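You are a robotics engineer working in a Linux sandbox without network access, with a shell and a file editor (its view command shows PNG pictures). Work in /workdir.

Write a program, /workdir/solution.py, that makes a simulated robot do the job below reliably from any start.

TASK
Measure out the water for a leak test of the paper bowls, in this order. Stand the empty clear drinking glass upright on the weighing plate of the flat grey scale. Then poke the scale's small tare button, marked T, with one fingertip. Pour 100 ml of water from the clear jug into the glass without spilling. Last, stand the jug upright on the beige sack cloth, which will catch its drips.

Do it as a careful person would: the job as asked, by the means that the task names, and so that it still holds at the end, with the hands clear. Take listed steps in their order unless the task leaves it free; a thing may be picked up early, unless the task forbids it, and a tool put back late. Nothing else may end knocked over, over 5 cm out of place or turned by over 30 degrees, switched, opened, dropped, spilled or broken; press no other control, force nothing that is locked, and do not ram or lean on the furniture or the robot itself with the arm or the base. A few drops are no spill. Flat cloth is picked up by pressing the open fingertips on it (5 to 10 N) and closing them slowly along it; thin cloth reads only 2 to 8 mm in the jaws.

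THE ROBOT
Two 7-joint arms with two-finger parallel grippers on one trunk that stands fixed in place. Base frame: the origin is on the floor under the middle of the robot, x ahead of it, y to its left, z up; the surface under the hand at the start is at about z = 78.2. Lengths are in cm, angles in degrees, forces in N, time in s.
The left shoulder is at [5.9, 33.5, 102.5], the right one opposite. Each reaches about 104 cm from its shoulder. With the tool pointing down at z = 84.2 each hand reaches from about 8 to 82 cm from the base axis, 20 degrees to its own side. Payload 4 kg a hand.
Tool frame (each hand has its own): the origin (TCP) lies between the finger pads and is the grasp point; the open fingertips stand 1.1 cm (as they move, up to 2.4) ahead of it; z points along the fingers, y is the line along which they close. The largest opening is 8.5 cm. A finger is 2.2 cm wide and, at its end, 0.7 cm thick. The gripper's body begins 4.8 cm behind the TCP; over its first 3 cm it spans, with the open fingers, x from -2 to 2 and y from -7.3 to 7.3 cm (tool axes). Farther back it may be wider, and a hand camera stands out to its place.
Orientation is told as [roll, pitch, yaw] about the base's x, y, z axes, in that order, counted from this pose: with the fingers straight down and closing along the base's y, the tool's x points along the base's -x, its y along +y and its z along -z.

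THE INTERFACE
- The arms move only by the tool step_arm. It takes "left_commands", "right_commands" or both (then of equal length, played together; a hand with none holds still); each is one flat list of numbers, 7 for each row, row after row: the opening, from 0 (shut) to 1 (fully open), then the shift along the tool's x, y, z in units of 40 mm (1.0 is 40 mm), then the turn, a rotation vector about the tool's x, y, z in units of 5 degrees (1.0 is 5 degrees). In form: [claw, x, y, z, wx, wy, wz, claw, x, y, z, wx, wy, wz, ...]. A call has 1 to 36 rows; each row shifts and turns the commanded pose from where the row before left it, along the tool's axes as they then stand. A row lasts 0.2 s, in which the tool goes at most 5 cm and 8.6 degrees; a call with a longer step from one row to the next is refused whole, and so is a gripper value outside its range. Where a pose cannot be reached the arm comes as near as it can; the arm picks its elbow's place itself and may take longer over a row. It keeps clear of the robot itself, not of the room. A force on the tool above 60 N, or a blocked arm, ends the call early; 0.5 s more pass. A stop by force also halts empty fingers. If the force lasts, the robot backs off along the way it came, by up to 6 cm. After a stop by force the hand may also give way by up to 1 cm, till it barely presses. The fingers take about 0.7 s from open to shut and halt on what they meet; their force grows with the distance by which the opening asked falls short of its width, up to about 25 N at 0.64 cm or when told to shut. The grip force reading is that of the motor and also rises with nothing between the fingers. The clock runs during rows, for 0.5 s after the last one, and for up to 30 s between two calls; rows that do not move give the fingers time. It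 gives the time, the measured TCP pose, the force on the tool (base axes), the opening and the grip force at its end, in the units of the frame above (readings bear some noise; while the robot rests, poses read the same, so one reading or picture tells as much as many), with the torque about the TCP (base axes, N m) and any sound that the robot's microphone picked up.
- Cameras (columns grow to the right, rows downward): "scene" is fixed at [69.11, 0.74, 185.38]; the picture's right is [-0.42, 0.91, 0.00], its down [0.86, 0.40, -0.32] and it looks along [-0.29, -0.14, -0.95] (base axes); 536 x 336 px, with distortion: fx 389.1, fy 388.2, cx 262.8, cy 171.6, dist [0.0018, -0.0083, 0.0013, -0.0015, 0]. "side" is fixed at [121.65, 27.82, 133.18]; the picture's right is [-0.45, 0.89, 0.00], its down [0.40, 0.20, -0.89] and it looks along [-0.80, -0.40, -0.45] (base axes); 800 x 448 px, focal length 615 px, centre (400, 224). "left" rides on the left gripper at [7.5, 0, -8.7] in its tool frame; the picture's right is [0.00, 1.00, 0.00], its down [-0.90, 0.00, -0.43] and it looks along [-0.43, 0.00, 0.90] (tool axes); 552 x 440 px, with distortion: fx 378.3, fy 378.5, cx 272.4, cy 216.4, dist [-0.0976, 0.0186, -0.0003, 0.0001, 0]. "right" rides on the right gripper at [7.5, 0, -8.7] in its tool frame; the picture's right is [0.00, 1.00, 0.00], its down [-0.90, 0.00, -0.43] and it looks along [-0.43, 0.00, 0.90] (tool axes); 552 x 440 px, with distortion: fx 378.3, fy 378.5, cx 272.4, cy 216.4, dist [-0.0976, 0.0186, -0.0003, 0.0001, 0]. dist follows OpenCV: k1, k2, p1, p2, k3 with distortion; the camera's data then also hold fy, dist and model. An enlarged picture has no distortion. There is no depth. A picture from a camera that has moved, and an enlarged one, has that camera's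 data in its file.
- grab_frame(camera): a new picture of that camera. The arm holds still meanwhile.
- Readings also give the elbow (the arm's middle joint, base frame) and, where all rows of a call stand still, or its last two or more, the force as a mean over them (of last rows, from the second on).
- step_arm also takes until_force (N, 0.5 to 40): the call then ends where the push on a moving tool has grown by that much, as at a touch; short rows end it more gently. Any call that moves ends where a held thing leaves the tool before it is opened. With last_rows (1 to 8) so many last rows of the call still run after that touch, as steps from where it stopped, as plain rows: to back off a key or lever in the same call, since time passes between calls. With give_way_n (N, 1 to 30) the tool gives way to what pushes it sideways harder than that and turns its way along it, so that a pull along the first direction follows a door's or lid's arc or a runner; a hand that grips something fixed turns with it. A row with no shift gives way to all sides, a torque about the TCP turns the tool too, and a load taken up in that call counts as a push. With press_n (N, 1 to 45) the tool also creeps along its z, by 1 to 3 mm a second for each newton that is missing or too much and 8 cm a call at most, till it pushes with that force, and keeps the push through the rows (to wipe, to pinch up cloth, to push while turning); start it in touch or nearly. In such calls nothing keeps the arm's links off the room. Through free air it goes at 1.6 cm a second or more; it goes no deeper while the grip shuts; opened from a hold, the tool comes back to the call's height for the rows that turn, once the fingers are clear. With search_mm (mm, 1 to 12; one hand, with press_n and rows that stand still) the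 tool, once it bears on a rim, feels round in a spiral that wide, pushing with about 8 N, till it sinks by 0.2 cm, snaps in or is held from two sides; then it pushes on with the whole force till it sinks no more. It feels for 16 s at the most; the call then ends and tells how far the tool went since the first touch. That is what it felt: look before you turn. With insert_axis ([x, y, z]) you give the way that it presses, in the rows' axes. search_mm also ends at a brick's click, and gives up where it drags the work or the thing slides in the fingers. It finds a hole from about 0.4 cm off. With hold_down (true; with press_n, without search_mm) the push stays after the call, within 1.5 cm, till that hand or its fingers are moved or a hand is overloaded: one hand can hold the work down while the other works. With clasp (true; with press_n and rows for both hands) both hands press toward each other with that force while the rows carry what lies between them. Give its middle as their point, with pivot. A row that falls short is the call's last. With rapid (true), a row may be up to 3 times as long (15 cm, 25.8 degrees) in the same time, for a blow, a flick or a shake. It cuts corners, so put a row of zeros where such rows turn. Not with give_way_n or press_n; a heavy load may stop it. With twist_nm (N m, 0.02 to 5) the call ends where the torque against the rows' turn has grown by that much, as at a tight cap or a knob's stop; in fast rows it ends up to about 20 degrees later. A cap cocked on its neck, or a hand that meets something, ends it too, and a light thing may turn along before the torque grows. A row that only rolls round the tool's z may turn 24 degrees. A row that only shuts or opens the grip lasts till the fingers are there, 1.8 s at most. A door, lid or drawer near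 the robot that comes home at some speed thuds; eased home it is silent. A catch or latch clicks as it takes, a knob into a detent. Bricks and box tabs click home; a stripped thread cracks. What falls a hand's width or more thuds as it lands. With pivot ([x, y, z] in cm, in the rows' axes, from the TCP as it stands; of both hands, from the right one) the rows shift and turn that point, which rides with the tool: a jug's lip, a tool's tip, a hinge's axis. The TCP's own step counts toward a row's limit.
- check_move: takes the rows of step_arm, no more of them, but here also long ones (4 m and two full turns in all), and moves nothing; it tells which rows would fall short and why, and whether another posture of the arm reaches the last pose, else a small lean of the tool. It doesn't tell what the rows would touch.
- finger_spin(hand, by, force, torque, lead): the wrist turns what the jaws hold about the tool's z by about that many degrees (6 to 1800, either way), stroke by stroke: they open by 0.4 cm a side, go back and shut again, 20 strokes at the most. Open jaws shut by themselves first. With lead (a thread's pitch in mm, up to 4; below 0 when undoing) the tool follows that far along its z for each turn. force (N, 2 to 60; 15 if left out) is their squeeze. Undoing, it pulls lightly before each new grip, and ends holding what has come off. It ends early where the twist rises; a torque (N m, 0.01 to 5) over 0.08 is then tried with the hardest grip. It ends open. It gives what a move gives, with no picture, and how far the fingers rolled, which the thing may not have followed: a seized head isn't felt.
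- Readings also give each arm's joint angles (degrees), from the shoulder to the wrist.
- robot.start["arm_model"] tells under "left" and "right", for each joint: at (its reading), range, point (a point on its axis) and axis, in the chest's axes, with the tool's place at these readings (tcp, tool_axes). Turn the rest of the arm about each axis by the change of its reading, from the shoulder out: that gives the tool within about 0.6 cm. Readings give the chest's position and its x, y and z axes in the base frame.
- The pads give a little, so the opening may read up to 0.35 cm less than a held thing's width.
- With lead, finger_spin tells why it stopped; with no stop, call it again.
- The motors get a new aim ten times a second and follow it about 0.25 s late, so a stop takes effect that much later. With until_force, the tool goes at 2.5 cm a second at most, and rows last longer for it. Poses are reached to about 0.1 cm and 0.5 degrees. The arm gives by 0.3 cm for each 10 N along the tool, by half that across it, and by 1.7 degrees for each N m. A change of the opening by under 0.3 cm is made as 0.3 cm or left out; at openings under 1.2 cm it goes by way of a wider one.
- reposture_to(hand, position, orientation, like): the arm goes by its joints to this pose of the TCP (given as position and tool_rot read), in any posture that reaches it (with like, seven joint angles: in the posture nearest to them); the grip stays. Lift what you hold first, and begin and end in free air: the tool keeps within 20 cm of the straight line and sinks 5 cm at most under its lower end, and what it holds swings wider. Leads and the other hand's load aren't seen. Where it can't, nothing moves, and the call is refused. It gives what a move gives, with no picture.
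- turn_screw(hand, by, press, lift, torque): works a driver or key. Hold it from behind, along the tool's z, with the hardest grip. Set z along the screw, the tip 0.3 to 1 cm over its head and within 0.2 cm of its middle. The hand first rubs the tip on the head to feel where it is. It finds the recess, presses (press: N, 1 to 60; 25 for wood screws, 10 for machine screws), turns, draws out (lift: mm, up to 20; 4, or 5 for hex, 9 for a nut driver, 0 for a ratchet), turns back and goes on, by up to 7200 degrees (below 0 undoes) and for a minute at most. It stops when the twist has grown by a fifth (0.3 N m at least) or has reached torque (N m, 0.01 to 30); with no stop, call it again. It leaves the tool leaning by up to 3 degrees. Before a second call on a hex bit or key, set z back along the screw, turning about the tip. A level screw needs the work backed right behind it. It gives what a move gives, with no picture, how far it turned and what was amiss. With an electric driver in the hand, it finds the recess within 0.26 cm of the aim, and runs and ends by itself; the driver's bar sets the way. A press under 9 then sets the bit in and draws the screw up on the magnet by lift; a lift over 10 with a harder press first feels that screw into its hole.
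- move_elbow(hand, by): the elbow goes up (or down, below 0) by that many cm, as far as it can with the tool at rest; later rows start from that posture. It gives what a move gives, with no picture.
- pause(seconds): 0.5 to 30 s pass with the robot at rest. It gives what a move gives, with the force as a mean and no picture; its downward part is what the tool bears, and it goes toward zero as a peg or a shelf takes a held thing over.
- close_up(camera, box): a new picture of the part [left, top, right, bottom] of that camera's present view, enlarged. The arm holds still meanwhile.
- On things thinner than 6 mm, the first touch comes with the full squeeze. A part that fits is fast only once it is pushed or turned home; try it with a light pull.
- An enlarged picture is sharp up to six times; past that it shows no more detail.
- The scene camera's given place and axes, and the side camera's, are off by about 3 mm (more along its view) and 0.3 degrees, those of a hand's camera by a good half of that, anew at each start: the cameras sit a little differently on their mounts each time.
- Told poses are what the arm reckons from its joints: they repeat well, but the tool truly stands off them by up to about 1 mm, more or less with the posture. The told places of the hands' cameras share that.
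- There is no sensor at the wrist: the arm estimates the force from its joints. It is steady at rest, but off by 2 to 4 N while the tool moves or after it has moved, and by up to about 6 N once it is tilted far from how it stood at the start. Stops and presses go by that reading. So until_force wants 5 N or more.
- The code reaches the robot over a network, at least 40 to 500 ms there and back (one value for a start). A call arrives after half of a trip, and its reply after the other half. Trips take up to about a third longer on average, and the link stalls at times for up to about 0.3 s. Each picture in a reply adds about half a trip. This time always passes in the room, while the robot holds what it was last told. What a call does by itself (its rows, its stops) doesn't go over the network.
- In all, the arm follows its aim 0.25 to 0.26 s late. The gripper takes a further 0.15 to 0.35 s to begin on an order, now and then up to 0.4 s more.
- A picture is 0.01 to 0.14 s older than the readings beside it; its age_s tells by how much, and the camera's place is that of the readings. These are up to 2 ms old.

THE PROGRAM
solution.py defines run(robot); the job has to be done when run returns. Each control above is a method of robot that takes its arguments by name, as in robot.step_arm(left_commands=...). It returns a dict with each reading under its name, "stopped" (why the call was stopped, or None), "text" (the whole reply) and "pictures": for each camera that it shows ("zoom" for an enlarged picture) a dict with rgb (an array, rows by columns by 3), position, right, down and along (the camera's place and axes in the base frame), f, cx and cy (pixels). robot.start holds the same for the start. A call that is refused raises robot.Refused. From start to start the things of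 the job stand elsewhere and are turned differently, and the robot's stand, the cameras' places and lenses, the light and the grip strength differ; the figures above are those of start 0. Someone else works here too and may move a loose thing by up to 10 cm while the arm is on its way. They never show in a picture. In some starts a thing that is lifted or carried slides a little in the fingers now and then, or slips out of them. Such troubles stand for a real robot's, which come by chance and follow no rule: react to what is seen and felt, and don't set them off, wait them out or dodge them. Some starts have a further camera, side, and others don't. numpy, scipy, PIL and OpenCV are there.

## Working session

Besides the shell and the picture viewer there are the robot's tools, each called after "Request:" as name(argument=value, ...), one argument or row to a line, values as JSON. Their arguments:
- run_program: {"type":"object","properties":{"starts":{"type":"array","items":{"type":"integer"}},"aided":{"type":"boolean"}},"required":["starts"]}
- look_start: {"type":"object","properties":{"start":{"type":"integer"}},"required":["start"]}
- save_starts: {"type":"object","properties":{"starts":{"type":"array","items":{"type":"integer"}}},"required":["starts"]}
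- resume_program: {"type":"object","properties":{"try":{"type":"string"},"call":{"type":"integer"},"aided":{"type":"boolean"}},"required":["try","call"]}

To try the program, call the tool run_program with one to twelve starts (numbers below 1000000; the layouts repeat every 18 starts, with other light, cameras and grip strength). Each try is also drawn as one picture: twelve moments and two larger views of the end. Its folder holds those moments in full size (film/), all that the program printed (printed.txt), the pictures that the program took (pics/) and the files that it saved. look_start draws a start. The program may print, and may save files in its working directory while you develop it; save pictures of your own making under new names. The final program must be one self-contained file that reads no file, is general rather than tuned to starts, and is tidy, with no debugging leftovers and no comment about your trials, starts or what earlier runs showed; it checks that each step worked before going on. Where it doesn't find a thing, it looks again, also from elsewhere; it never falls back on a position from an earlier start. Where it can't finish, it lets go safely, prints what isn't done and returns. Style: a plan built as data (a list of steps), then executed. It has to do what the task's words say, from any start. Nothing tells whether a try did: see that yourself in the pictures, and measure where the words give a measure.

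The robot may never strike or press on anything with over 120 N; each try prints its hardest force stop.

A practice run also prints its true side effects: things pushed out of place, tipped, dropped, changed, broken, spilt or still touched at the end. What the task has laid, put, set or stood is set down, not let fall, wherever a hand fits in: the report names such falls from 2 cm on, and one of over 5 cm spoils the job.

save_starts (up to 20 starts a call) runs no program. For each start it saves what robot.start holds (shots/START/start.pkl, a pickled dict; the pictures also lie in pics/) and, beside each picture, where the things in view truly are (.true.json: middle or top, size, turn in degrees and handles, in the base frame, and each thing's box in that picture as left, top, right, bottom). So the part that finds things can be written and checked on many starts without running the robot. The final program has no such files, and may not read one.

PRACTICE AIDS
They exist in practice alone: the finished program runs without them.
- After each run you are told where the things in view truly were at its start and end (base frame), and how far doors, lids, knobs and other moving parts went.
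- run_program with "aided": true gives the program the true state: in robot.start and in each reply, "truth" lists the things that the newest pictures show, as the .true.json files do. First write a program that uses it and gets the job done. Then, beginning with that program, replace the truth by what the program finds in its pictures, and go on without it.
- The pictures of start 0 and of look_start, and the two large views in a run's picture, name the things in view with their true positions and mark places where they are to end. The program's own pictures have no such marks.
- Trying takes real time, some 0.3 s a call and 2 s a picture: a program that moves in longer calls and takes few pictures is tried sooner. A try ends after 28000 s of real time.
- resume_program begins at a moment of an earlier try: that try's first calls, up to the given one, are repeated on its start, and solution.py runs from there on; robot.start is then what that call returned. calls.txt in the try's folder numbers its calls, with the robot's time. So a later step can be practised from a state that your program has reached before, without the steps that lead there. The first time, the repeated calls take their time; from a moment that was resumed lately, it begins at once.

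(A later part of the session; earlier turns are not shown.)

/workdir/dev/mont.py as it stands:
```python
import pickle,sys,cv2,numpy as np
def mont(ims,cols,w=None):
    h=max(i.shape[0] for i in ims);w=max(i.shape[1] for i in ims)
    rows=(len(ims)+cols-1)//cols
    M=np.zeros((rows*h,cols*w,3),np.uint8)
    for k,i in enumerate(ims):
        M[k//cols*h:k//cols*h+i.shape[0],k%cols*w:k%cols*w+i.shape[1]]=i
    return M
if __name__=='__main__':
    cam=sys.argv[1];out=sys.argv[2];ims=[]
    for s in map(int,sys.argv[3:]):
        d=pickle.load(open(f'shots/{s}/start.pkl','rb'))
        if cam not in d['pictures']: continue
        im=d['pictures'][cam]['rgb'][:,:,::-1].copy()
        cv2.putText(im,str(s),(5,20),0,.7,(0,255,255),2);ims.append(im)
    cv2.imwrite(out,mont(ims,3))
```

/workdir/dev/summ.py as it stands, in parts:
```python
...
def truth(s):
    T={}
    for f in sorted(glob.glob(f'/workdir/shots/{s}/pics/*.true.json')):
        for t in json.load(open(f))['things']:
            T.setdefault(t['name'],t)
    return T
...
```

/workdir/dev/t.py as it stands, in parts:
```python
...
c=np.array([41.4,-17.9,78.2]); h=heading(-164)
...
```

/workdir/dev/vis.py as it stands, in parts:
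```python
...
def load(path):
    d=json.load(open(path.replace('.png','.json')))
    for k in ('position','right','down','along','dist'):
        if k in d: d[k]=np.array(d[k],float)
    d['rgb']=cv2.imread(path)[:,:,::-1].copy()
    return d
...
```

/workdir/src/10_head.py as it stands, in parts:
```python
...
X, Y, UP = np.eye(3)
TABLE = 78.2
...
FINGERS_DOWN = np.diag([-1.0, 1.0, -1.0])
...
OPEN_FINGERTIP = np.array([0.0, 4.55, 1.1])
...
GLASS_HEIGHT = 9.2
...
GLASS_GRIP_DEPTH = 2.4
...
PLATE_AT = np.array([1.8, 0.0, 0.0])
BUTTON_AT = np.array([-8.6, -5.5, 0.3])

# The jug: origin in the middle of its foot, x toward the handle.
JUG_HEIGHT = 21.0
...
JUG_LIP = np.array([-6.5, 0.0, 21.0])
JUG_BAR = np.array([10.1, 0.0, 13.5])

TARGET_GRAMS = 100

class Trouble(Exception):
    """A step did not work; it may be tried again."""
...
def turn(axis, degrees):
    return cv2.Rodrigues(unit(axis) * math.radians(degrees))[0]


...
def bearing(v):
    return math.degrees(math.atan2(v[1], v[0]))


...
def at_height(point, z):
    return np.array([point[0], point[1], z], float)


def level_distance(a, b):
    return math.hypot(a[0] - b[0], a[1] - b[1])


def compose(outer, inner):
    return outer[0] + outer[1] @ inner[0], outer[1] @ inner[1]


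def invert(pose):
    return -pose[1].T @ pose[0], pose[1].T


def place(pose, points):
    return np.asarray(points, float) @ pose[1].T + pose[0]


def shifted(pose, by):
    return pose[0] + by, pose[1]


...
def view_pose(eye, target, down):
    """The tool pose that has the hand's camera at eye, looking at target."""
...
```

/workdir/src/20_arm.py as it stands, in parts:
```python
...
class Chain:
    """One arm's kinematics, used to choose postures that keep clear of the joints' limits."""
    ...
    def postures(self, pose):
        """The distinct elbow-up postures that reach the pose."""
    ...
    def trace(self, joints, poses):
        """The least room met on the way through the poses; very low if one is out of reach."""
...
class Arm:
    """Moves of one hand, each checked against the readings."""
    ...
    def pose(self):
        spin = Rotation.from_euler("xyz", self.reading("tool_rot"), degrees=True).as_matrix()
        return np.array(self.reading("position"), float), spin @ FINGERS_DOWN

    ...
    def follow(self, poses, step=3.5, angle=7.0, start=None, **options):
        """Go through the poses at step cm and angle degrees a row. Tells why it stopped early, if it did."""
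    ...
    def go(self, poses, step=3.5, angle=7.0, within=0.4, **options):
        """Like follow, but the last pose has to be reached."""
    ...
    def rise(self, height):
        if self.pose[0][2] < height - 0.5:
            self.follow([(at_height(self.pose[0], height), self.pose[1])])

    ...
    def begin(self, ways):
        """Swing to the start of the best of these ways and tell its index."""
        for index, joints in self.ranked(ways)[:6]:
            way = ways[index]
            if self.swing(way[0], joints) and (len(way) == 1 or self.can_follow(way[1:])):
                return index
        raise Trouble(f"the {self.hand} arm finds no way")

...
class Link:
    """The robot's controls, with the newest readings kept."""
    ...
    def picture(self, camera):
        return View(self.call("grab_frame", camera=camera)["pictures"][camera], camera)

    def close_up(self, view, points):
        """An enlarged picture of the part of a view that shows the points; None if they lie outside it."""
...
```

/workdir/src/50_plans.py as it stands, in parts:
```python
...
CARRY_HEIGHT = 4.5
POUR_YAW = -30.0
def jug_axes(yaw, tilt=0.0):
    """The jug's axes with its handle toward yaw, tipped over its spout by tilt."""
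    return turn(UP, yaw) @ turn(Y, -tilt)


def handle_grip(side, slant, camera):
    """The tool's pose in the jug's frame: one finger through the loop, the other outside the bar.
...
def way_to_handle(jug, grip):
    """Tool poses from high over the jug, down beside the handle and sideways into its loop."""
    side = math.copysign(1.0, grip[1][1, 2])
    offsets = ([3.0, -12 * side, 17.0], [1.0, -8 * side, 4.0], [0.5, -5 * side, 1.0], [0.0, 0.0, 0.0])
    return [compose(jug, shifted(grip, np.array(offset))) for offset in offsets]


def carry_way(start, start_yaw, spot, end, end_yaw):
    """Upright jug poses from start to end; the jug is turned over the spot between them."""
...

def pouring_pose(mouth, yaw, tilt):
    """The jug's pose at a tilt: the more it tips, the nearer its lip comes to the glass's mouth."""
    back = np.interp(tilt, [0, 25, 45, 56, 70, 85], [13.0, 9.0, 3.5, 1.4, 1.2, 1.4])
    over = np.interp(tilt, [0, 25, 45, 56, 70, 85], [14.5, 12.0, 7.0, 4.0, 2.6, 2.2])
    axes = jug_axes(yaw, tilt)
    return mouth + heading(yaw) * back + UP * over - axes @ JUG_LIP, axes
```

```bash
cd /workdir; cat dev/e2.py; cat dev/vis.py dev/m.py dev/summ.py; python3 -c "
import json;print(json.dumps(json.load(open('shots/0/pics/000_scene.true.json')),indent=0)[:100])"; ls shots/0/pics; python3 - <<'E'
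import sys; sys.path.insert(0,'dev')
import json
d=json.load(open('/workdir/shots/0/pics/000_scene.true.json'))
for t in (d['things'] if isinstance(d,dict) else d): print(t)
E
```

```text
def run(robot):
    b = Bot(robot)
    S = robot.start
    G = np.array(truth(S, 'tumbler')['centre']); pan = np.array(truth(S, 'kitchen scale pan')['top']); btn = np.array(truth(S, 'kitchen scale tare button')['handles'][0])
    D = DOWN_POSE
    b.go('left', [(np.array([G[0], G[1], 95.0]), D)]); d = robot.grab_frame(camera='left'); print('glass', truth(d, 'tumbler'))
    G = np.array(truth(d, 'tumbler')['centre'])
    g = np.array([G[0], G[1], 85.0])
    b.go('left', [(g + [-2.5, 0, 6], D)])
    b.go('left', [(g + [-2.5, 0, 0], D), (g, D)], until_force=8); b.show('left')
    b.grip('left', 0, 2); b.show('left')
    t = np.array([pan[0], pan[1], 86.8])
    d = b.go('left', [(g + UP * 3.5, D), (t + UP * 1.7, D)], v=1.5); b.show('left'); print(truth(d, 'tumbler'))
    robot.grab_frame(camera='left')
    d = b.go('left', [(t - UP * 0.8, D)], v=0.2, until_force=5); b.show('left'); print(truth(d, 'tumbler'))
    b.grip('left', 1, 2)
    b.go('left', [(t + UP * 3, D), (t + UP * 9, D)], v=1.5)
    robot.grab_frame(camera='left')
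    R = rot([1, 0, 0], 12) @ D
    tip = np.array([0, -4.6, 1.1])
    b.go('left', [tip_pose(btn + UP * 14, R, tip), tip_pose(btn + UP * 8, R, tip)]); robot.grab_frame(camera='left')
    b.go('left', [tip_pose(btn + UP * 1, R, tip)]); robot.grab_frame(camera='left')
    d = b.go('left', [tip_pose(btn - UP * 0.8, R, tip)], v=0.15, until_force=8); b.show('left'); print(d['text'][:150]); print(truth(d, 'kitchen scale tare button'))
    if 'side' in S['pictures']: zoom_at(robot, 'side', S['pictures']['side'], btn, 9)
    b.go('left', [tip_pose(btn + UP * 14, R, tip)]); robot.grab_frame(camera='left')
    eye = pan + [-11, 25, 34]
    pw, Rw = view_pose(eye, pan + [-4, 0, 10], -UP)
    b.go('left', [(pw, Rw)]); b.show('left'); robot.grab_frame(camera='left')
    o, RJ = jug_true(S); yaw0 = math.degrees(math.atan2(RJ[1, 0], RJ[0, 0]))
    Rg = grip_in_jug(1, 50, 1, 15, -5); Gj = np.array([10.1, 0, 13.5]); LIP = np.array([-6.55, 0, 21])
    R = RJ @ Rg; g = o + RJ @ Gj
    def rel(tag):
        p, Rt = b.pose('right'); oj, Rj = jug_true(b.last)
        Dd = (Rt @ Rg.T).T @ Rj
        print('  ', tag, 't', b.last['clock'], 'rot', fmt(np.degrees(Rot.from_matrix(Dd).as_rotvec()), 0), 'tcp in jug', fmt(Rj.T @ (p - oj)), 'tilt', truth(b.last, 'water jug')['tilt'], 'lip', fmt(oj + Rj @ LIP - pan), 'w', b.last['right_width'], 'Fz', b.last['right_ft_force'][2], fmt(b.last['right_joint angles'], 0))
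        return Rj.T @ (p - oj), Rj.T @ Rt
    b.claw['right'] = 0.5
    pre = g - RJ[:, 1] * 5 + UP * 1.0 + RJ[:, 0] * 0.5
    b.go('right', [(pre + UP * 20 - RJ[:, 1] * 5, R)])
    b.go('right', [(pre + UP * 3 - RJ[:, 1] * 3, R), (pre, R)])
    b.go('right', [(g, R)], until_force=8); rel('in')
    b.grip('right', 0.0, 3); rel('shut')
    b.go('right', [(g + UP * 4.5, R)], v=0.5); Gm, Rm = rel('up')
    PY = -30; h = heading(PY)
    def lip_pose(lip, th):
        Rj = jugR(PY, th); return lip + Rj @ (Gm - LIP), Rj @ Rm
    rim = pan + UP * 9.2
    def lip_for(th):
        return rim + h * np.interp(th, [0, 40, 60], [12, 6, 1.0]) + UP * np.interp(th, [0, 40, 60, 70], [14.5, 9, 3.5, 2.5])
    b.go('right', [lip_pose(lip_for(0), 0)], v=1.5, w=3); Gm, Rm = rel('there'); robot.grab_frame(camera='left')
    for th in (20, 40, 50, 58):
        b.go('right', [lip_pose(lip_for(th), th)], v=1, w=2); Gm, Rm = rel(th); robot.grab_frame(camera='left')
    for th in np.arange(60, 80, 1.0):
        b.go('right', [lip_pose(lip_for(th), th)], v=0.5, w=0.5); rel(th); d = robot.grab_frame(camera='left')
        if th in (70, 79): print([t for t in d['truth'] if t['name'] in ('tumbler', 'kitchen scale', 'water jug', 'kitchen scale pan')])
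import json,sys
sys.path.insert(0,'/workdir/dev')
from base import *
from mont import mont
def load(path):
    d=json.load(open(path.replace('.png','.json')))
    for k in ('position','right','down','along','dist'):
        if k in d: d[k]=np.array(d[k],float)
    d['rgb']=cv2.imread(path)[:,:,::-1].copy()
    return d
def plane(pic,o,u,v,ur,vr,s=30,grid=True):
    us=np.arange(ur[0]*s,ur[1]*s)/s; vs=np.arange(vr[1]*s,vr[0]*s,-1)/s
    U,V=np.meshgrid(us,vs)
    P=np.asarray(o)+U[...,None]*np.asarray(u)+V[...,None]*np.asarray(v)
    m=project(pic,P).astype(np.float32)
    im=cv2.remap(pic['rgb'][:,:,::-1].copy(),m[...,0],m[...,1],cv2.INTER_CUBIC)
    if grid:
        for a in range(math.ceil(ur[0]),int(ur[1])+1):
            for b in range(math.ceil(vr[0]),int(vr[1])+1):
                cv2.circle(im,(int((a-ur[0])*s),int((vr[1]-b)*s)),1,(0,255,255),-1)
            if a%2==0: cv2.putText(im,str(a),(int((a-ur[0])*s)-6,12),0,.4,(0,255,255),1)
        for b in range(math.ceil(vr[0]),int(vr[1])+1):
            if b%2==0: cv2.putText(im,str(b),(0,int((vr[1]-b)*s)+4),0,.4,(0,255,255),1)
    return im
import sys,cv2
from mont import mont
cols=int(sys.argv[1]); sc=float(sys.argv[2])
cv2.imwrite('/workdir/dev/a.png',mont([cv2.resize(cv2.imread(f),None,fx=sc,fy=sc,interpolation=cv2.INTER_AREA if sc<1 else cv2.INTER_CUBIC) for f in sys.argv[3:]],cols))
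import pickle,json,glob,sys
import numpy as np
def truth(s):
    T={}
    for f in sorted(glob.glob(f'/workdir/shots/{s}/pics/*.true.json')):
        for t in json.load(open(f))['things']:
            T.setdefault(t['name'],t)
    return T
if __name__=='__main__':
  for s in map(int,sys.argv[1:]):
    d=pickle.load(open(f'shots/{s}/start.pkl','rb'))
    T=truth(s)
    print('==',s,list(d['pictures']),d['left_position'],d['right_position'],d['chest position'],d['pictures']['scene']['position'],d['pictures']['scene']['along'],d['pictures']['scene']['f'],d['pictures']['scene']['rgb'].shape,d['pictures']['left']['rgb'].shape,d['pictures']['left']['f'])
    for n,t in T.items():
        if 'paper' in n: continue
        print('   ',{k:v for k,v in t.items() if k not in('box','moves','axis','now','shut_open','own_corners','tilt')})
{
"time_s": 0.0,
"things": [
{
"name": "tumbler",
"centre": [
42.0,
24.6,
82.8
],
"size": [
8.0,
7.8
000_left.json
000_left.png
000_left.true.json
000_right.json
000_right.png
000_right.true.json
000_scene.json
000_scene.png
000_scene.true.json
000_side.json
000_side.png
000_side.true.json
{'name': 'tumbler', 'centre': [42.0, 24.6, 82.8], 'size': [8.0, 7.8, 9.2], 'yaw': 173.0, 'tilt': 0, 'foot_top_z': [78.2, 87.4], 'box': [370, 225, 410, 260]}
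{'name': 'kitchen scale pan', 'top': [43.3, 0.0, 80.0], 'size': [14.6, 14.0], 'yaw': -90.0}
{'name': 'kitchen scale tare button', 'centre': [32.9, -5.5, 80.1], 'handles': [[32.9, -5.5, 80.3]], 'moves': 'slides', 'axis': [0.0, 0.0, -1.0], 'now': -0.0, 'shut_open': [0.0, 0.2], 'box': [293, 168, 299, 174]}
{'name': 'water jug', 'centre': [41.0, -31.9, 88.7], 'size': [17.5, 11.9, 21.0], 'yaw': 174.0, 'tilt': 0, 'foot_top_z': [78.2, 99.2], 'handles': [[33.0, -31.1, 91.6]], 'box': [162, 120, 216, 185]}
{'name': 'sack cloth', 'centre': [80.7, -25.9, 79.0], 'corners': [[107.5, -9.9, 78.8], [69.3, 5.0, 78.3], [54.2, -39.8, 78.5], [91.3, -57.5, 79.4]], 'top_z': 81.4, 'own_corners': [[69.3, 5.0, 78.3], [54.2, -39.8, 78.5], [91.3, -57.5, 79.4], [107.5, -9.9, 78.8]], 'lies_open': 0.94, 'box': [23, 189, 276, 346]}
{'name': 'kitchen scale', 'centre': [41.5, 0.0, 79.1], 'size': [17.0, 22.0, 1.8], 'yaw': -90.0, 'tilt': 0, 'foot_top_z': [78.2, 80.0], 'box': [259, 162, 343, 253]}
{'name': 'paper offcut', 'centre': [61.3, 21.8, 78.7], 'size': [4.8, 4.7, 1.0], 'yaw': -89.0, 'tilt': 3, 'foot_top_z': [78.0, 79.4], 'box': [341, 297, 360, 317]}
{'name': 'paper offcut', 'centre': [60.2, 27.3, 78.5], 'size': [5.2, 2.5, 0.7], 'yaw': -90.0, 'tilt': 2, 'foot_top_z': [78.1, 78.9], 'box': [362, 306, 379, 316]}
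{'name': 'paper offcut', 'centre': [64.6, 19.4, 78.5], 'size': [2.3, 8.5, 0.8], 'yaw': -86.0, 'tilt': 7, 'foot_top_z': [77.9, 79.2], 'box': [332, 300, 338, 335]}
{'name': 'long paper trimming', 'centre': [63.6, 26.0, 79.2], 'corners': [[71.0, 21.0, 78.5], [57.9, 32.5, 78.9], [56.8, 31.6, 79.0], [70.5, 20.2, 78.6]], 'top_z': 79.6, 'own_corners': [[56.8, 31.6, 79.0], [60.0, 27.0, 79.6], [71.0, 21.0, 78.5], [57.9, 32.5, 78.9]], 'lies_open': 1.0, 'box': [330, 310, 393, 345]}
{'name': 'paper offcut', 'centre': [62.4, 28.0, 78.7], 'size': [5.7, 4.6, 0.9], 'yaw': -90.0, 'tilt': 9, 'foot_top_z': [77.8, 79.6], 'box': [363, 312, 383, 336]}
{'name': 'paper offcut', 'centre': [62.0, 31.6, 80.9], 'size': [6.1, 16.2, 1.9], 'yaw': -99.0, 'tilt': 66, 'foot_top_z': [77.6, 84.3], 'box': [379, 303, 400, 346]}
{'name': 'paper offcut', 'centre': [65.1, 23.7, 78.7], 'size': [7.0, 7.3, 0.6], 'yaw': -90.0, 'tilt': 6, 'foot_top_z': [77.9, 79.5], 'box': [337, 316, 362, 337]}
{'name': 'paper offcut', 'centre': [63.4, 27.4, 78.9], 'size': [6.5, 9.3, 0.8], 'yaw': -89.0, 'tilt': 9, 'foot_top_z': [77.7, 80.2], 'box': [348, 307, 375, 341]}
{'name': 'paper offcut', 'centre': [61.6, 32.9, 78.4], 'size': [7.5, 4.9, 0.7], 'yaw': -90.0, 'tilt': 6, 'foot_top_z': [77.6, 79.2], 'box': [375, 324, 400, 344]}
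{'name': 'paper offcut', 'centre': [70.4, 26.3, 80.6], 'size': [10.0, 8.7, 1.9], 'yaw': -90.0, 'tilt': 19, 'foot_top_z': [77.7, 83.5], 'box': [335, 342, 376, 346]}
```

View /workdir/start0/pics/000_side.png

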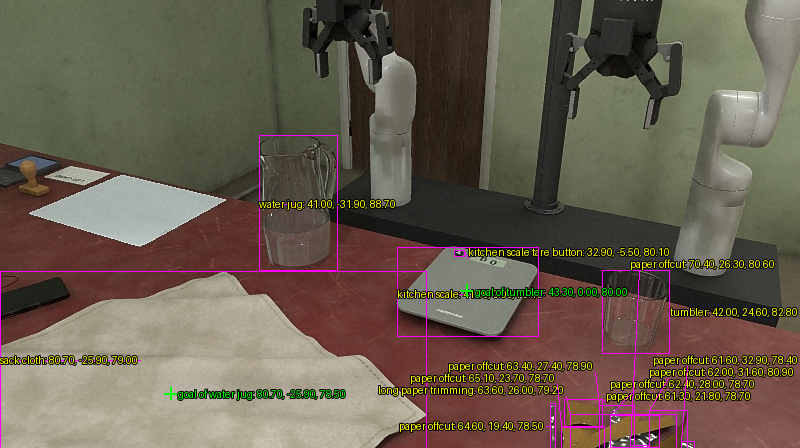

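```bash
cd /workdir; cat dev/sweep.py dev/t.py dev/mont.py; ls runs/009_start3 runs/009_start3/pics | head -60; python3 - <<'E'
import sys; sys.path.insert(0,'dev')
from summ import truth
for s in range(18):
    T=truth(s); print(s,T['tumbler']['centre'][:2],T['kitchen scale']['centre'][:2],T['water jug']['centre'][:2],T['water jug']['yaw'],T['sack cloth']['centre'][:2],[c[:2] for c in T['sack cloth']['corners']])
E
```

```text
import sys,pickle,time
exec(''.join(open(f'/workdir/src/{n}.py').read() for n in ('10_head','20_arm','30_view','50_plans')))
from summ import truth as tr
d=pickle.load(open(f'/workdir/shots/0/start.pkl','rb')); ch=Chain(d,'right')
np.set_printoptions(precision=0,suppress=True,linewidth=200)
for py in (-60,-45,-30,-15,0):
  for mouth in ([38.3,0],[38.3,10],[48.3,0],[48.3,10]):
    mouth=at_height(mouth,89.2)
    g=handle_grip(1,50,-1)
    way=[compose(pouring_pose(mouth,py,t),g) for t in range(0,90,5)]
    Q=[q for q in ch.postures(way[0]) if q[5]>0]
    if not Q: print(py,mouth[:2],'none'); continue
    q=Q[0]; qs=[q]
    for p in subdivide(way[0],way[1:],2,3):
        q=ch.solve(p,q)
        if q is None: break
        qs.append(q)
    qs=np.degrees(qs)
    print(py,mouth[:2],'ok' if q is not None else 'FAIL','room %.0f'%min(ch.room(np.radians(a)) for a in qs),'min|j6| %.0f'%np.abs(qs[:,5]).min(),qs[0],qs[-1],'maxstep %.0f'%np.abs(np.diff(qs,axis=0)).max())
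from vis import *
d='/workdir/runs/003_start1/pics/'
c=np.array([41.4,-17.9,78.2]); h=heading(-164)
a=plane(load(d+'001_zoom.png'),c,h,UP,(-11,11),(-3,24),30)
p=load(d+'003_zoom.png'); g=np.array([37.8,26.5,78.2]); 
v=g-p['position']; u=np.cross(v,UP); u/=np.linalg.norm(u)
b=plane(p,g,u,UP,(-6,6),(-3,13),45)
e=plane(load(d+'004_zoom.png'),c+[0,0,21],h,np.cross(UP,h),(-10,6),(-7,7),35)
H=max(x.shape[0] for x in (a,b,e))
cv2.imwrite('/workdir/dev/a.png',np.hstack([np.pad(x,((0,H-x.shape[0]),(0,0),(0,0))) for x in (a,b,e)]))
import pickle,sys,cv2,numpy as np
def mont(ims,cols,w=None):
    h=max(i.shape[0] for i in ims);w=max(i.shape[1] for i in ims)
    rows=(len(ims)+cols-1)//cols
    M=np.zeros((rows*h,cols*w,3),np.uint8)
    for k,i in enumerate(ims):
        M[k//cols*h:k//cols*h+i.shape[0],k%cols*w:k%cols*w+i.shape[1]]=i
    return M
if __name__=='__main__':
    cam=sys.argv[1];out=sys.argv[2];ims=[]
    for s in map(int,sys.argv[3:]):
        d=pickle.load(open(f'shots/{s}/start.pkl','rb'))
        if cam not in d['pictures']: continue
        im=d['pictures'][cam]['rgb'][:,:,::-1].copy()
        cv2.putText(im,str(s),(5,20),0,.7,(0,255,255),2);ims.append(im)
    cv2.imwrite(out,mont(ims,3))
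runs/009_start3:
calls.txt
film
film.png
pics
printed.txt
solution.py

runs/009_start3/pics:
000_left.json
000_left.png
000_right.json
000_right.png
000_scene.json
000_scene.png
000_side.json
000_side.png
002_left.json
002_left.png
010_left.json
010_left.png
014_left.json
014_left.png
017_left.json
017_left.png
019_left.json
019_left.png
024_zoom.json
024_zoom.png
026_left.json
026_left.png
029_left.json
029_left.png
039_left.json
039_left.png
041_left.json
041_left.png
044_left.json
044_left.png
046_left.json
046_left.png
049_left.json
049_left.png
051_left.json
051_left.png
053_left.json
053_left.png
056_left.json
056_left.png
058_left.json
058_left.png
061_left.json
061_left.png
064_left.json
064_left.png
066_left.json
066_left.png
069_left.json
069_left.png
071_left.json
0 [42.0, 24.6] [41.5, 0.0] [41.0, -31.9] 174.0 [80.7, -25.9] [[107.5, -9.9], [69.3, 5.0], [54.2, -39.8], [91.3, -57.5]]
1 [37.8, 26.5] [41.5, 5.0] [41.4, -17.9] -164.0 [80.7, -20.9] [[107.5, -4.9], [69.3, 10.0], [54.2, -34.8], [91.3, -52.5]]
2 [51.9, 21.3] [46.5, 5.0] [40.5, -30.1] -4.0 [85.7, -20.9] [[112.5, -4.9], [74.3, 10.0], [59.2, -34.9], [96.3, -52.5]]
3 [30.0, 43.5] [36.5, 0.0] [34.0, -34.0] -35.0 [75.7, -25.9] [[102.5, -9.9], [64.3, 5.0], [49.2, -39.8], [86.3, -57.5]]
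4 [39.1, 35.5] [41.5, 5.0] [44.7, -25.9] -88.0 [80.7, -20.9] [[107.5, -4.9], [69.3, 10.0], [54.2, -34.8], [91.3, -52.5]]
5 [44.8, 24.3] [41.5, 5.0] [45.5, -37.7] 87.0 [80.7, -20.9] [[107.5, -4.9], [69.3, 10.0], [54.2, -34.8], [91.3, -52.5]]
6 [46.4, 24.0] [41.5, 5.0] [39.4, -30.1] -47.0 [80.7, -20.9] [[107.5, -4.9], [69.3, 10.0], [54.2, -34.8], [91.3, -52.5]]
7 [34.9, 16.6] [36.5, 0.0] [35.5, -30.8] 165.0 [75.7, -25.9] [[102.5, -9.9], [64.3, 5.0], [49.2, -39.8], [86.3, -57.5]]
8 [42.9, 42.5] [41.5, 5.0] [37.8, -29.1] 132.0 [80.7, -20.9] [[107.5, -4.9], [69.3, 10.0], [54.2, -34.8], [91.3, -52.5]]
9 [38.5, 23.1] [46.5, 5.0] [48.5, -16.9] 17.0 [85.7, -20.9] [[112.5, -4.9], [74.3, 10.0], [59.2, -34.9], [96.3, -52.5]]
10 [34.0, 35.2] [41.5, 10.0] [46.6, -32.0] 96.0 [80.7, -15.9] [[107.5, 0.1], [69.3, 15.0], [54.2, -29.8], [91.3, -47.5]]Traceback (most recent call last):
  File "<stdin>", line 4, in <module>
KeyError: 'kitchen scale'
```

```bash
cd /workdir; python3 - <<'E'
import sys; sys.path.insert(0,'dev')
from summ import truth
for s in range(10,18):
    T=truth(s); print(s,T['tumbler']['centre'][:2],T.get('kitchen scale pan',{}).get('top'),T['water jug']['centre'][:2],T['water jug']['yaw'],T['sack cloth']['centre'][:2],list(T)[:8])
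E
cd dev; python3 m.py 3 0.8 ../runs/009_start3/pics/{002,010,014,017,019,029}_left.png ../runs/009_start3/pics/{039,051,071}_left.png
```

```text
10 [34.0, 35.2] [43.3, 10.0, 80.0] [46.6, -32.0] 96.0 [80.7, -15.9] ['tumbler', 'kitchen scale pan', 'kitchen scale tare button', 'water jug', 'sack cloth', 'kitchen scale', 'paper offcut']
11 [35.1, 44.2] [38.3, 10.0, 80.0] [33.8, -25.2] -3.0 [75.7, -15.9] ['tumbler', 'kitchen scale pan', 'kitchen scale tare button', 'water jug', 'sack cloth', 'paper offcut', 'long paper trimming', 'foil paper bowl']
12 [45.0, 27.0] [38.3, 5.0, 80.0] [38.6, -20.0] -136.0 [75.7, -20.9] ['tumbler', 'kitchen scale pan', 'kitchen scale tare button', 'water jug', 'sack cloth', 'kitchen scale']
13 [51.4, 27.9] [48.3, 0.0, 80.0] [46.6, -29.7] -127.0 [85.7, -25.9] ['tumbler', 'kitchen scale pan', 'kitchen scale tare button', 'water jug', 'sack cloth', 'kitchen scale']
14 [33.9, 28.7] [43.3, 5.0, 80.0] [41.0, -40.6] 163.0 [80.7, -20.9] ['tumbler', 'kitchen scale pan', 'kitchen scale tare button', 'water jug', 'sack cloth', 'kitchen scale', 'paper offcut', 'long paper trimming']
15 [42.1, 35.7] [43.3, 5.0, 80.0] [42.0, -24.4] 132.0 [80.7, -20.9] ['tumbler', 'kitchen scale pan', 'kitchen scale tare button', 'water jug', 'sack cloth', 'kitchen scale', 'paper offcut', 'long paper trimming']
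16 [48.4, 26.7] [48.3, 10.0, 80.0] [41.4, -19.4] -45.0 [85.7, -15.9] ['tumbler', 'kitchen scale pan', 'kitchen scale tare button', 'water jug', 'sack cloth', 'kitchen scale']
17 [48.6, 20.7] [43.3, 5.0, 80.0] [41.3, -25.9] -76.0 [80.7, -20.9] ['tumbler', 'kitchen scale pan', 'kitchen scale tare button', 'water jug', 'sack cloth', 'kitchen scale', 'paper offcut', 'long paper trimming']
```

View /workdir/dev/a.png

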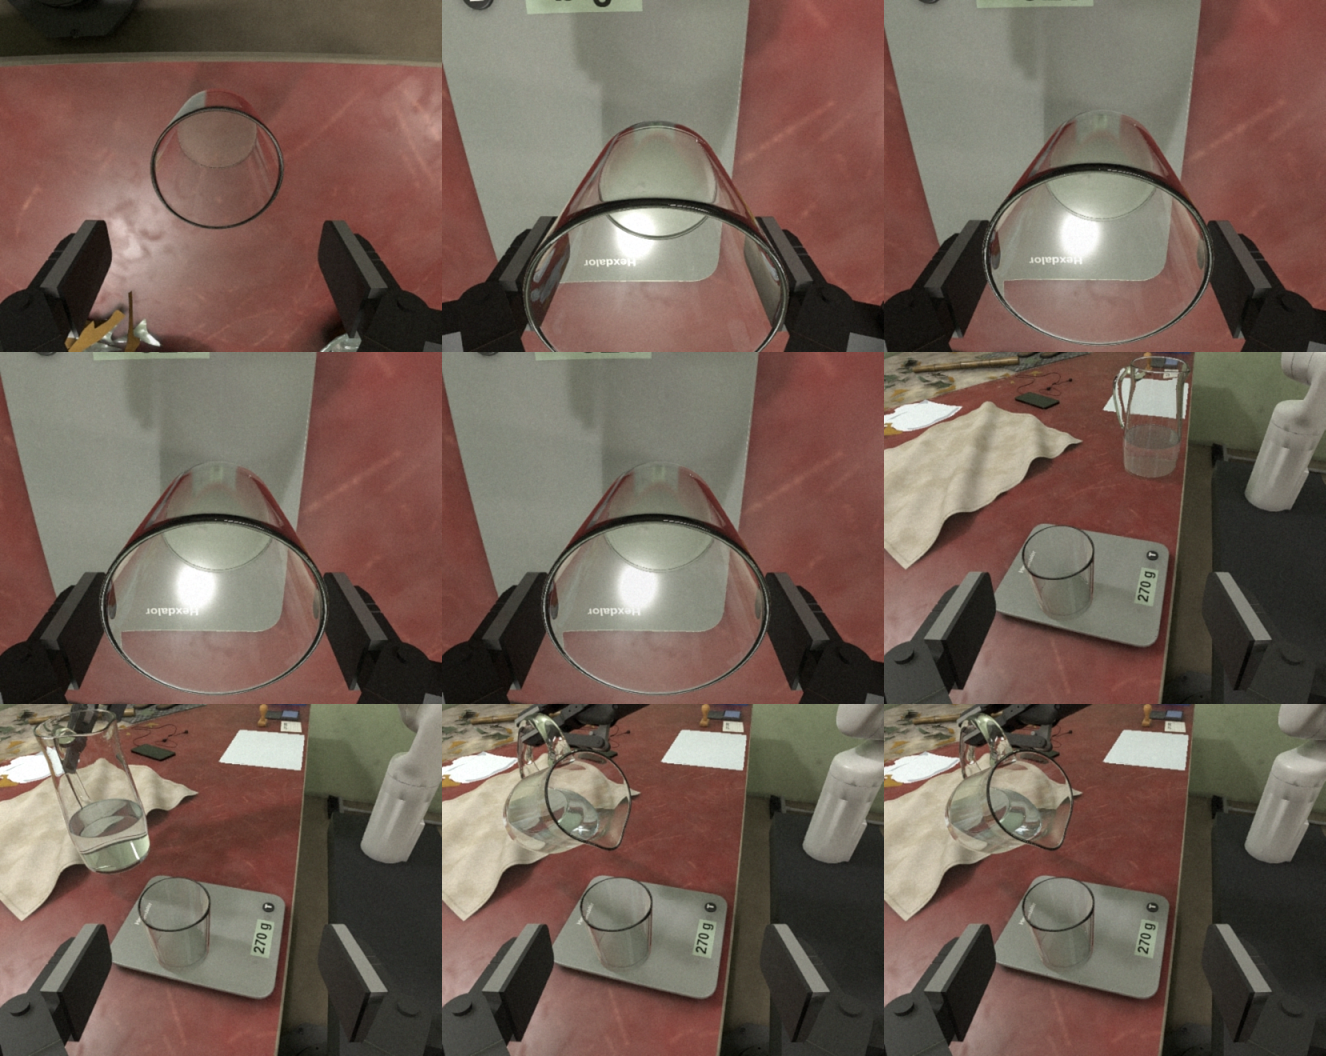

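```bash
cd /workdir; cat > src/60_job.py <<'E'
# ---------------------------------------------------------------- the job

FREE_HEIGHT = 113.0
SCALE_VIEWS = [(39, 5, 126), (44, -2, 134), (34, 14, 134)]
GLASS_VIEWS = [(39, 29, 128), (46, 20, 134), (34, 40, 134), (50, 40, 134), (32, 12, 134)]
JUG_VIEWS = [(40, -28, 139), (47, -20, 144), (36, -38, 144), (48, -40, 144), (32, -18, 144)]
CLOTH_VIEWS = [(68, -22, 140), (64, -32, 144), (62, -12, 144)]


class Job:
    """The steps of the job and what is known about the things so far."""

    def __init__(self, robot):
        self.link = Link(robot)
        self.left, self.right = Arm(self.link, "left"), Arm(self.link, "right")
        self.scale = None
        self.glass = None
        self.jug = None
        self.hold = None
        self.spot = None

    # ------------------------------------------------------------ looking

    def aim(self, arm, eye, target):
        """Bring a hand's camera to eye, looking at target."""
        eye, target = np.asarray(eye, float), np.asarray(target, float)
        arm.rise(FREE_HEIGHT)
        arm.begin([[view_pose(eye, target, turn(target - eye, roll) @ -X)] for roll in (0, 45, -45, 90, -90, 180)])

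    def search(self, arm, eyes, find, name):
        """Look down from one place after the other until find sees the thing."""
        for eye in eyes:
            self.aim(arm, eye, at_height(eye, TABLE))
            found = find(self.link.picture(arm.hand))
            if found is not None:
                return found
        raise Trouble(f"the {name} is not to be seen")

    def look_for_scale(self):
        self.scale = self.search(self.left, SCALE_VIEWS, find_scale, "scale")

    def look_for_glass(self):
        self.glass = self.search(self.left, GLASS_VIEWS, lambda view: find_glass(view, self.scale), "glass")

    def look_for_jug(self):
        self.jug = self.search(self.right, JUG_VIEWS, find_jug, "jug")

    @property
    def plate(self):
        return place(self.scale, PLATE_AT)

    # ------------------------------------------------------------ the glass

    def make_room(self):
        self.aim(self.right, JUG_VIEWS[0], at_height(JUG_VIEWS[0], TABLE))

    def stand_glass(self):
        arm = self.left
        self.look_for_scale()
        self.look_for_glass()
        axes = [turn(UP, yaw) @ FINGERS_DOWN for yaw in (180, 150, 210, 120, 90)]
        spin = axes[arm.begin([[(self.glass + UP * 30, a), (self.glass + UP * 7, a), (self.plate + UP * 7, a)] for a in axes])]
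        for _ in range(4):
            arm.go([(self.glass + UP * 17, spin)])
            seen = find_glass(self.link.picture("left"), self.scale)
            if seen is None:
                raise Trouble("the glass is gone")
            moved, self.glass = level_distance(seen, self.glass), seen
            if moved < 1.5:
                break
        grip = self.glass + UP * (GLASS_HEIGHT - GLASS_GRIP_DEPTH)
        beside = grip + spin[:, 0] * 3.0
        arm.go([(beside + UP * 5.5, spin)], within=0.15)
        arm.go([(beside, spin), (grip, spin)], until_force=8)
        if not 7.4 < arm.grip(0.0) < 8.3:
            raise Trouble("the glass is not in the fingers")
        rest = self.plate + UP * (GLASS_HEIGHT - GLASS_GRIP_DEPTH)
        arm.go([(at_height(grip, rest[2] + 1.5), spin), (rest + UP * 1.5, spin)], step=1.5)
        self.link.picture("left")
        arm.follow([(rest - UP * 0.6, spin)], step=0.2, until_force=6)
        arm.grip(1.0)
        arm.go([(at_height(arm.pose[0], rest[2] + 9), spin)], step=1.5)
        self.link.picture("left")
        self.look_over_scale()
        if level_distance(self.glass, self.plate) > 2.5:
            raise Trouble("the glass is not on the plate")

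    def look_over_scale(self):
        eye = self.plate + np.array([-5.0, 0.0, 38.0])
        self.aim(self.left, eye, at_height(eye, TABLE))
        view = self.link.picture("left")
        self.scale, self.glass = find_scale(view), find_glass(view, self.scale)
        return view

    def tare(self):
        arm = self.left
        button = place(self.scale, BUTTON_AT)
        axes = [self.scale[1] @ turn(UP, yaw) @ turn(X, 12) @ FINGERS_DOWN for yaw in (15, 30, 0)]
        tip = OPEN_FINGERTIP * [1, -1, 1]
        spin = axes[arm.begin([[(button + UP * h - a @ tip, a) for h in (30, 0)] for a in axes])]
        arm.go([(button + UP * 12 - spin @ tip, spin)])
        self.scale = find_scale(self.link.picture("left"))
        button = place(self.scale, BUTTON_AT)
        arm.go([(button + UP * 0.8 - spin @ tip, spin)], within=0.15)
        self.link.picture("left")
        arm.follow([(button - UP * 0.8 - spin @ tip, spin)], step=0.15, until_force=8)
        self.link.picture("left")
        arm.go([(button + UP * 12 - spin @ tip, spin)])
        view = self.look_over_scale()
        self.weigh(view)

    def weigh(self, view):
        zoom = self.link.close_up(view, place(self.scale, DISPLAY_CORNERS))
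        return read_display(zoom, self.scale)

    # ------------------------------------------------------------ the jug

    @property
    def mouth(self):
        return self.glass + UP * GLASS_HEIGHT

    @property
    def held_jug(self):
        return compose(self.right.pose, invert(self.hold))

    def tool_way(self, jug_poses):
        return [compose(pose, self.hold) for pose in jug_poses]

    def watch(self, target):
        self.aim(self.left, self.plate + np.array([-10.0, 28.0, 44.0]), target)

    def take_jug(self):
        arm = self.right
        for _ in range(4):
            self.look_for_jug()
            self.watch(self.jug[0] + UP * 14)
            plans = jug_plans(self.jug, self.mouth)
            plan = None
            for group in plans:
                try:
                    plan = group[arm.begin([[compose(p, q.grip) for p in []] + way_to_handle(self.jug, q.grip) + [compose(p, q.grip) for p in q.carry + q.pour] for q in group])]
                    break
                except Trouble:
                    continue
            if plan is None:
                raise Trouble("no way to the jug's handle")
            way = way_to_handle(self.jug, plan.grip)
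            arm.grip(0.5)
            self.link.picture("right")
            arm.go(way[1:2])
            self.link.picture("right")
            seen = self.see_jug(self.jug)
            if level_distance(seen[0], self.jug[0]) > 1.0:
                arm.go(way[:1])
                continue
            arm.go(way[2:3])
            arm.go(way[3:], until_force=8)
            if not 1.0 < arm.grip(0.0) < 2.8:
                raise Trouble("the handle is not in the fingers")
            self.hold = plan.grip
            arm.go(self.tool_way([shifted(self.jug, UP * 2.5)]), step=0.5, within=0.6)
            self.measure_hold()
            arm.go(self.tool_way(plan.carry), step=1.5, angle=4, within=0.6)
            self.measure_hold()
            if plan.pour:
                return
            self.set_jug_down(TABLE)
        raise Trouble("no grip on the jug")

    def see_jug(self, guess):
        view = self.link.picture("left")
        zoom = self.link.close_up(view, place(guess, JUG_BOX))
        return fit_jug(zoom, guess)

    def measure_hold(self):
        self.hold = compose(invert(self.see_jug(self.held_jug)), self.right.pose)

    def set_jug_down(self, level):
        arm = self.right
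        jug = self.held_jug
        axes = jug_axes(bearing(jug[1][:, 0]))
        arm.go(self.tool_way([(at_height(jug[0], level + 1.2), axes)]), step=1.0, angle=2, within=0.6)
        self.see_jug(self.held_jug)
        arm.follow(self.tool_way([(at_height(jug[0], level - 0.6), axes)]), step=0.15, until_force=12)
        self.see_jug(self.held_jug)
        jug = self.held_jug
        arm.grip(0.5)
        grip, self.hold = self.hold, None
        arm.go(way_to_handle(jug, grip)[-2:-4:-1], step=1.2)
        arm.go(way_to_handle(jug, grip)[:1])
        self.jug = self.see_jug(jug)
        arm.grip(1.0)

    def pour(self):
        arm = self.right
        self.watch(self.plate + np.array([-1.0, -2.0, 12.0]))
        last = 0
        for tilt in (0, 25, 45, 56):
            arm.go(self.tool_way([pouring_pose(self.mouth, POUR_YAW, t) for t in np.linspace(last, tilt, 5)]), step=1.0, angle=2.5, within=0.6)
            self.measure_hold()
            last = tilt
        self.fill()
        arm.go(self.tool_way([pouring_pose(self.mouth, POUR_YAW, t) for t in np.linspace(55, 0, 12)]), step=1.0, angle=2.5, within=0.6)
        self.measure_hold()

    def look_at_cloth(self):
        self.spot = self.search(self.right, CLOTH_VIEWS, find_cloth_spot, "cloth")

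    def stand_jug(self):
        arm = self.right
        self.watch(self.spot + UP * 14)
        jug = self.held_jug
        ends = [(at_height(self.spot, TABLE + CARRY_HEIGHT), jug_axes(yaw)) for yaw in (-30, -45, -60, -75, -90)]
        end = max(ends, key=lambda end: min(25, arm.chain.trace(arm.joints, self.tool_way([end, shifted(end, -UP * 4)]) + way_to_handle(shifted(end, -UP * 4), self.hold)[::-1])))
        arm.go(self.tool_way([end]), step=1.5, angle=3, within=0.6)
        self.measure_hold()
        self.set_jug_down(self.spot[2])

    def clear_hands(self):
        for arm in (self.left, self.right):
            arm.rise(FREE_HEIGHT)


Step = namedtuple("Step", "goal action")

PLAN = [
    Step("make room", Job.make_room),
    Step("stand the glass on the weighing plate", Job.stand_glass),
    Step("poke the tare button", Job.tare),
    Step("look at the cloth", Job.look_at_cloth),
    Step("take the jug", Job.take_jug),
    Step("pour 100 ml into the glass", Job.pour),
    Step("stand the jug on the cloth", Job.stand_jug),
    Step("clear the hands", Job.clear_hands),
]


def run(robot):
    job = Job(robot)
    for step in PLAN:
        step.action(job)
E
python3 - <<'E'
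import re
p='/workdir/src/50_plans.py'
s=open(p).read()
s=s.replace('''def pouring_pose(''','''JugPlan = namedtuple("JugPlan", "grip carry pour")


def jug_plans(jug, mouth):
    """Ways to handle the jug: those that lead to pouring, then those that only turn its handle round."""
    yaw = bearing(jug[1][:, 0])
    spot = at_height(mouth + np.array([0.0, -31.0, 0.0]), TABLE)
    pour = [pouring_pose(mouth, POUR_YAW, tilt) for tilt in range(0, 90, 10)]
    direct, turning = [], []
    for slant in (50, 56):
        for rounds in (-360, 0, 360):
            if abs(yaw + rounds - POUR_YAW) < 260:
                direct.append(JugPlan(handle_grip(1, slant, -1), carry_way(jug[0], yaw + rounds, spot, pour[0][0], POUR_YAW), pour))
            if abs(yaw + rounds) < 260:
                for side, camera in ((-1, 1), (-1, -1), (1, 1)):
                    turning.append(JugPlan(handle_grip(side, slant, camera), carry_way(jug[0], yaw + rounds, spot, spot, 0.0), []))
    return direct, turning


def pouring_pose(''')
open(p,'w').write(s)
p='/workdir/src/10_head.py'
s=open(p).read()
s=s.replace('''BUTTON_AT = np.array([-8.6, -5.5, 0.3])
''','''BUTTON_AT = np.array([-8.6, -5.5, 0.3])
DISPLAY_CORNERS = np.array([[x, y, 0.0] for x in (-11.0, -6.0) for y in (-7.5, 5.0)])
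''').replace('''JUG_BAR = np.array([10.1, 0.0, 13.5])
''','''JUG_BAR = np.array([10.1, 0.0, 13.5])
JUG_BOX = np.array([[x, y, z] for x in (-8.0, 8.0) for y in (-7.0, 7.0) for z in (-1.0, 23.0)])
''')
open(p,'w').write(s)
E
cat > dev/plan_test.py <<'E'
import sys,pickle,time
exec(''.join(open(f'/workdir/src/{n}.py').read() for n in ('10_head','20_arm','30_view','50_plans')))
d=pickle.load(open(f'/workdir/shots/0/start.pkl','rb')); ch=Chain(d,'right')
np.set_printoptions(precision=0,suppress=True,linewidth=200)
for mouth,pos in (([43.3,5],[41,-28]),([38.3,0],[33,-35]),([48.3,10],[48,-18])):
  mouth=at_height(mouth,89.2)
  for yaw in range(-180,180,20):
    jug=(at_height(pos,TABLE),jug_axes(yaw)); out=[]; t=time.time()
    for gi,g in enumerate(jug_plans(jug,mouth)):
        best=[]
        for k,q in enumerate(g):
            way=way_to_handle(jug,q.grip)+[compose(p,q.grip) for p in q.carry+q.pour]
            for j in ch.postures(way[0]):
                r=ch.trace(j,way[1:])
                if r>2: best.append((round(r),k,int(np.sign(j[5]))))
        out.append(sorted(best)[::-1][:3])
    print(pos,yaw,out,'%.1fs'%(time.time()-t))
E
python3 dev/plan_test.py
```

```text
[41, -28] -180 [[(10, 3, 1), (2, 1, 1)], [(9, 7, 1), (3, 1, 1)]] 1.2s
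[41, -28] -160 [[(4, 3, 1)], [(11, 7, 1), (3, 1, 1)]] 1.5s
[41, -28] -140 [[], [(12, 7, 1), (4, 1, 1)]] 1.1s
[41, -28] -120 [[], []] 0.9s
[41, -28] -100 [[], []] 0.5s
[41, -28] -80 [[(4, 1, 1)], [(6, 5, 1), (6, 5, -1)]] 0.3s
[41, -28] -60 [[(22, 0, 1), (11, 0, -1), (9, 1, 1)], [(28, 5, 1), (22, 2, 1), (11, 2, -1)]] 0.4s
[41, -28] -40 [[(26, 0, 1), (13, 1, 1), (13, 0, -1)], [(37, 5, 1), (33, 2, 1), (13, 2, -1)]] 0.3s
[41, -28] -20 [[(26, 0, 1), (15, 0, -1), (13, 1, 1)], [(29, 2, 1), (28, 5, 1), (13, 2, -1)]] 0.3s
[41, -28] 0 [[(10, 1, 1), (10, 0, 1), (9, 0, -1)], [(10, 5, 1), (10, 2, 1), (10, 2, -1)]] 0.6s
[41, -28] 20 [[], [(16, 3, 1), (16, 1, 1), (16, 0, 1)]] 0.6s
[41, -28] 40 [[], [(35, 0, 1), (34, 3, 1), (34, 1, 1)]] 0.3s
[41, -28] 60 [[], [(41, 4, 1), (40, 1, 1), (38, 3, 1)]] 0.4s
[41, -28] 80 [[], [(23, 4, 1), (23, 3, 1), (17, 1, 1)]] 0.4s
[41, -28] 100 [[], []] 0.4s
[41, -28] 120 [[], []] 1.4s
[41, -28] 140 [[], []] 1.6s
[41, -28] 160 [[(11, 3, 1), (3, 1, 1)], []] 1.8s
[33, -35] -180 [[], [(11, 1, 1), (7, 7, 1)]] 1.6s
[33, -35] -160 [[], [(18, 7, 1), (12, 1, 1)]] 1.7s
[33, -35] -140 [[], [(9, 7, 1)]] 1.9s
[33, -35] -120 [[], []] 0.8s
[33, -35] -100 [[], []] 0.3s
[33, -35] -80 [[(5, 1, 1), (4, 0, 1), (4, 0, -1)], [(9, 5, 1), (5, 5, -1), (4, 2, 1)]] 0.4s
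[33, -35] -60 [[(10, 0, 1), (10, 0, -1), (9, 1, 1)], [(27, 5, 1), (23, 2, 1), (9, 2, -1)]] 0.4s
[33, -35] -40 [[(12, 1, 1), (11, 0, 1), (11, 0, -1)], [(32, 5, 1), (29, 2, 1), (10, 2, -1)]] 0.4s
[33, -35] -20 [[(14, 1, 1), (11, 0, 1), (11, 0, -1)], [(21, 5, 1), (21, 2, 1), (12, 2, -1)]] 0.4s
[33, -35] 0 [[(9, 1, 1), (8, 0, 1), (6, 0, -1)], [(17, 3, 1), (16, 4, 1), (15, 1, 1)]] 0.4s
[33, -35] 20 [[], [(29, 3, 1), (29, 0, 1), (28, 4, 1)]] 0.3s
[33, -35] 40 [[], [(36, 4, 1), (35, 3, 1), (32, 1, 1)]] 0.3s
[33, -35] 60 [[], [(19, 4, 1), (19, 3, 1), (14, 1, 1)]] 0.3s
[33, -35] 80 [[], []] 0.4s
[33, -35] 100 [[], []] 0.4s
[33, -35] 120 [[(4, 3, 1)], []] 0.7s
[33, -35] 140 [[(14, 3, 1)], [(3, 11, 1), (3, 5, 1)]] 0.8s
[33, -35] 160 [[(16, 3, 1)], []] 0.9s
[48, -18] -180 [[], [(11, 9, 1), (8, 8, 1), (5, 4, -1)]] 1.4s
[48, -18] -160 [[], [(9, 8, 1), (8, 9, 1), (5, 3, -1)]] 1.4s
[48, -18] -140 [[(3, 0, 1), (3, 0, -1)], [(9, 8, 1), (8, 9, 1), (6, 4, -1)]] 1.6s
[48, -18] -120 [[], []] 0.9s
[48, -18] -100 [[], []] 0.2s
[48, -18] -80 [[(8, 1, 1)], [(9, 5, 1), (9, 5, -1)]] 0.2s
[48, -18] -60 [[(24, 0, 1), (11, 0, -1), (10, 1, 1)], [(31, 5, 1), (23, 2, 1), (14, 2, -1)]] 0.2s
[48, -18] -40 [[(27, 0, 1), (12, 1, 1), (12, 0, -1)], [(42, 5, 1), (38, 2, 1), (15, 2, -1)]] 0.2s
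[48, -18] -20 [[(28, 0, 1), (13, 1, 1), (13, 0, -1)], [(38, 2, 1), (36, 5, 1), (15, 2, -1)]] 0.2s
[48, -18] 0 [[(13, 0, 1), (12, 0, -1), (10, 1, 1)], [(13, 2, 1), (13, 2, -1), (10, 5, 1)]] 0.2s
[48, -18] 20 [[], []] 0.0s
[48, -18] 40 [[], [(17, 1, 1), (17, 0, 1), (13, 4, 1)]] 0.2s
[48, -18] 60 [[], [(24, 4, 1), (24, 3, 1), (23, 0, 1)]] 0.2s
[48, -18] 80 [[], [(25, 4, 1), (25, 3, 1), (23, 1, 1)]] 0.2s
[48, -18] 100 [[], [(25, 4, 1), (25, 3, 1), (22, 1, 1)]] 0.2s
[48, -18] 120 [[], [(9, 9, 1), (8, 10, 1), (6, 10, -1)]] 0.5s
[48, -18] 140 [[], []] 0.3s
[48, -18] 160 [[], [(2, 9, 1)]] 0.7s
```

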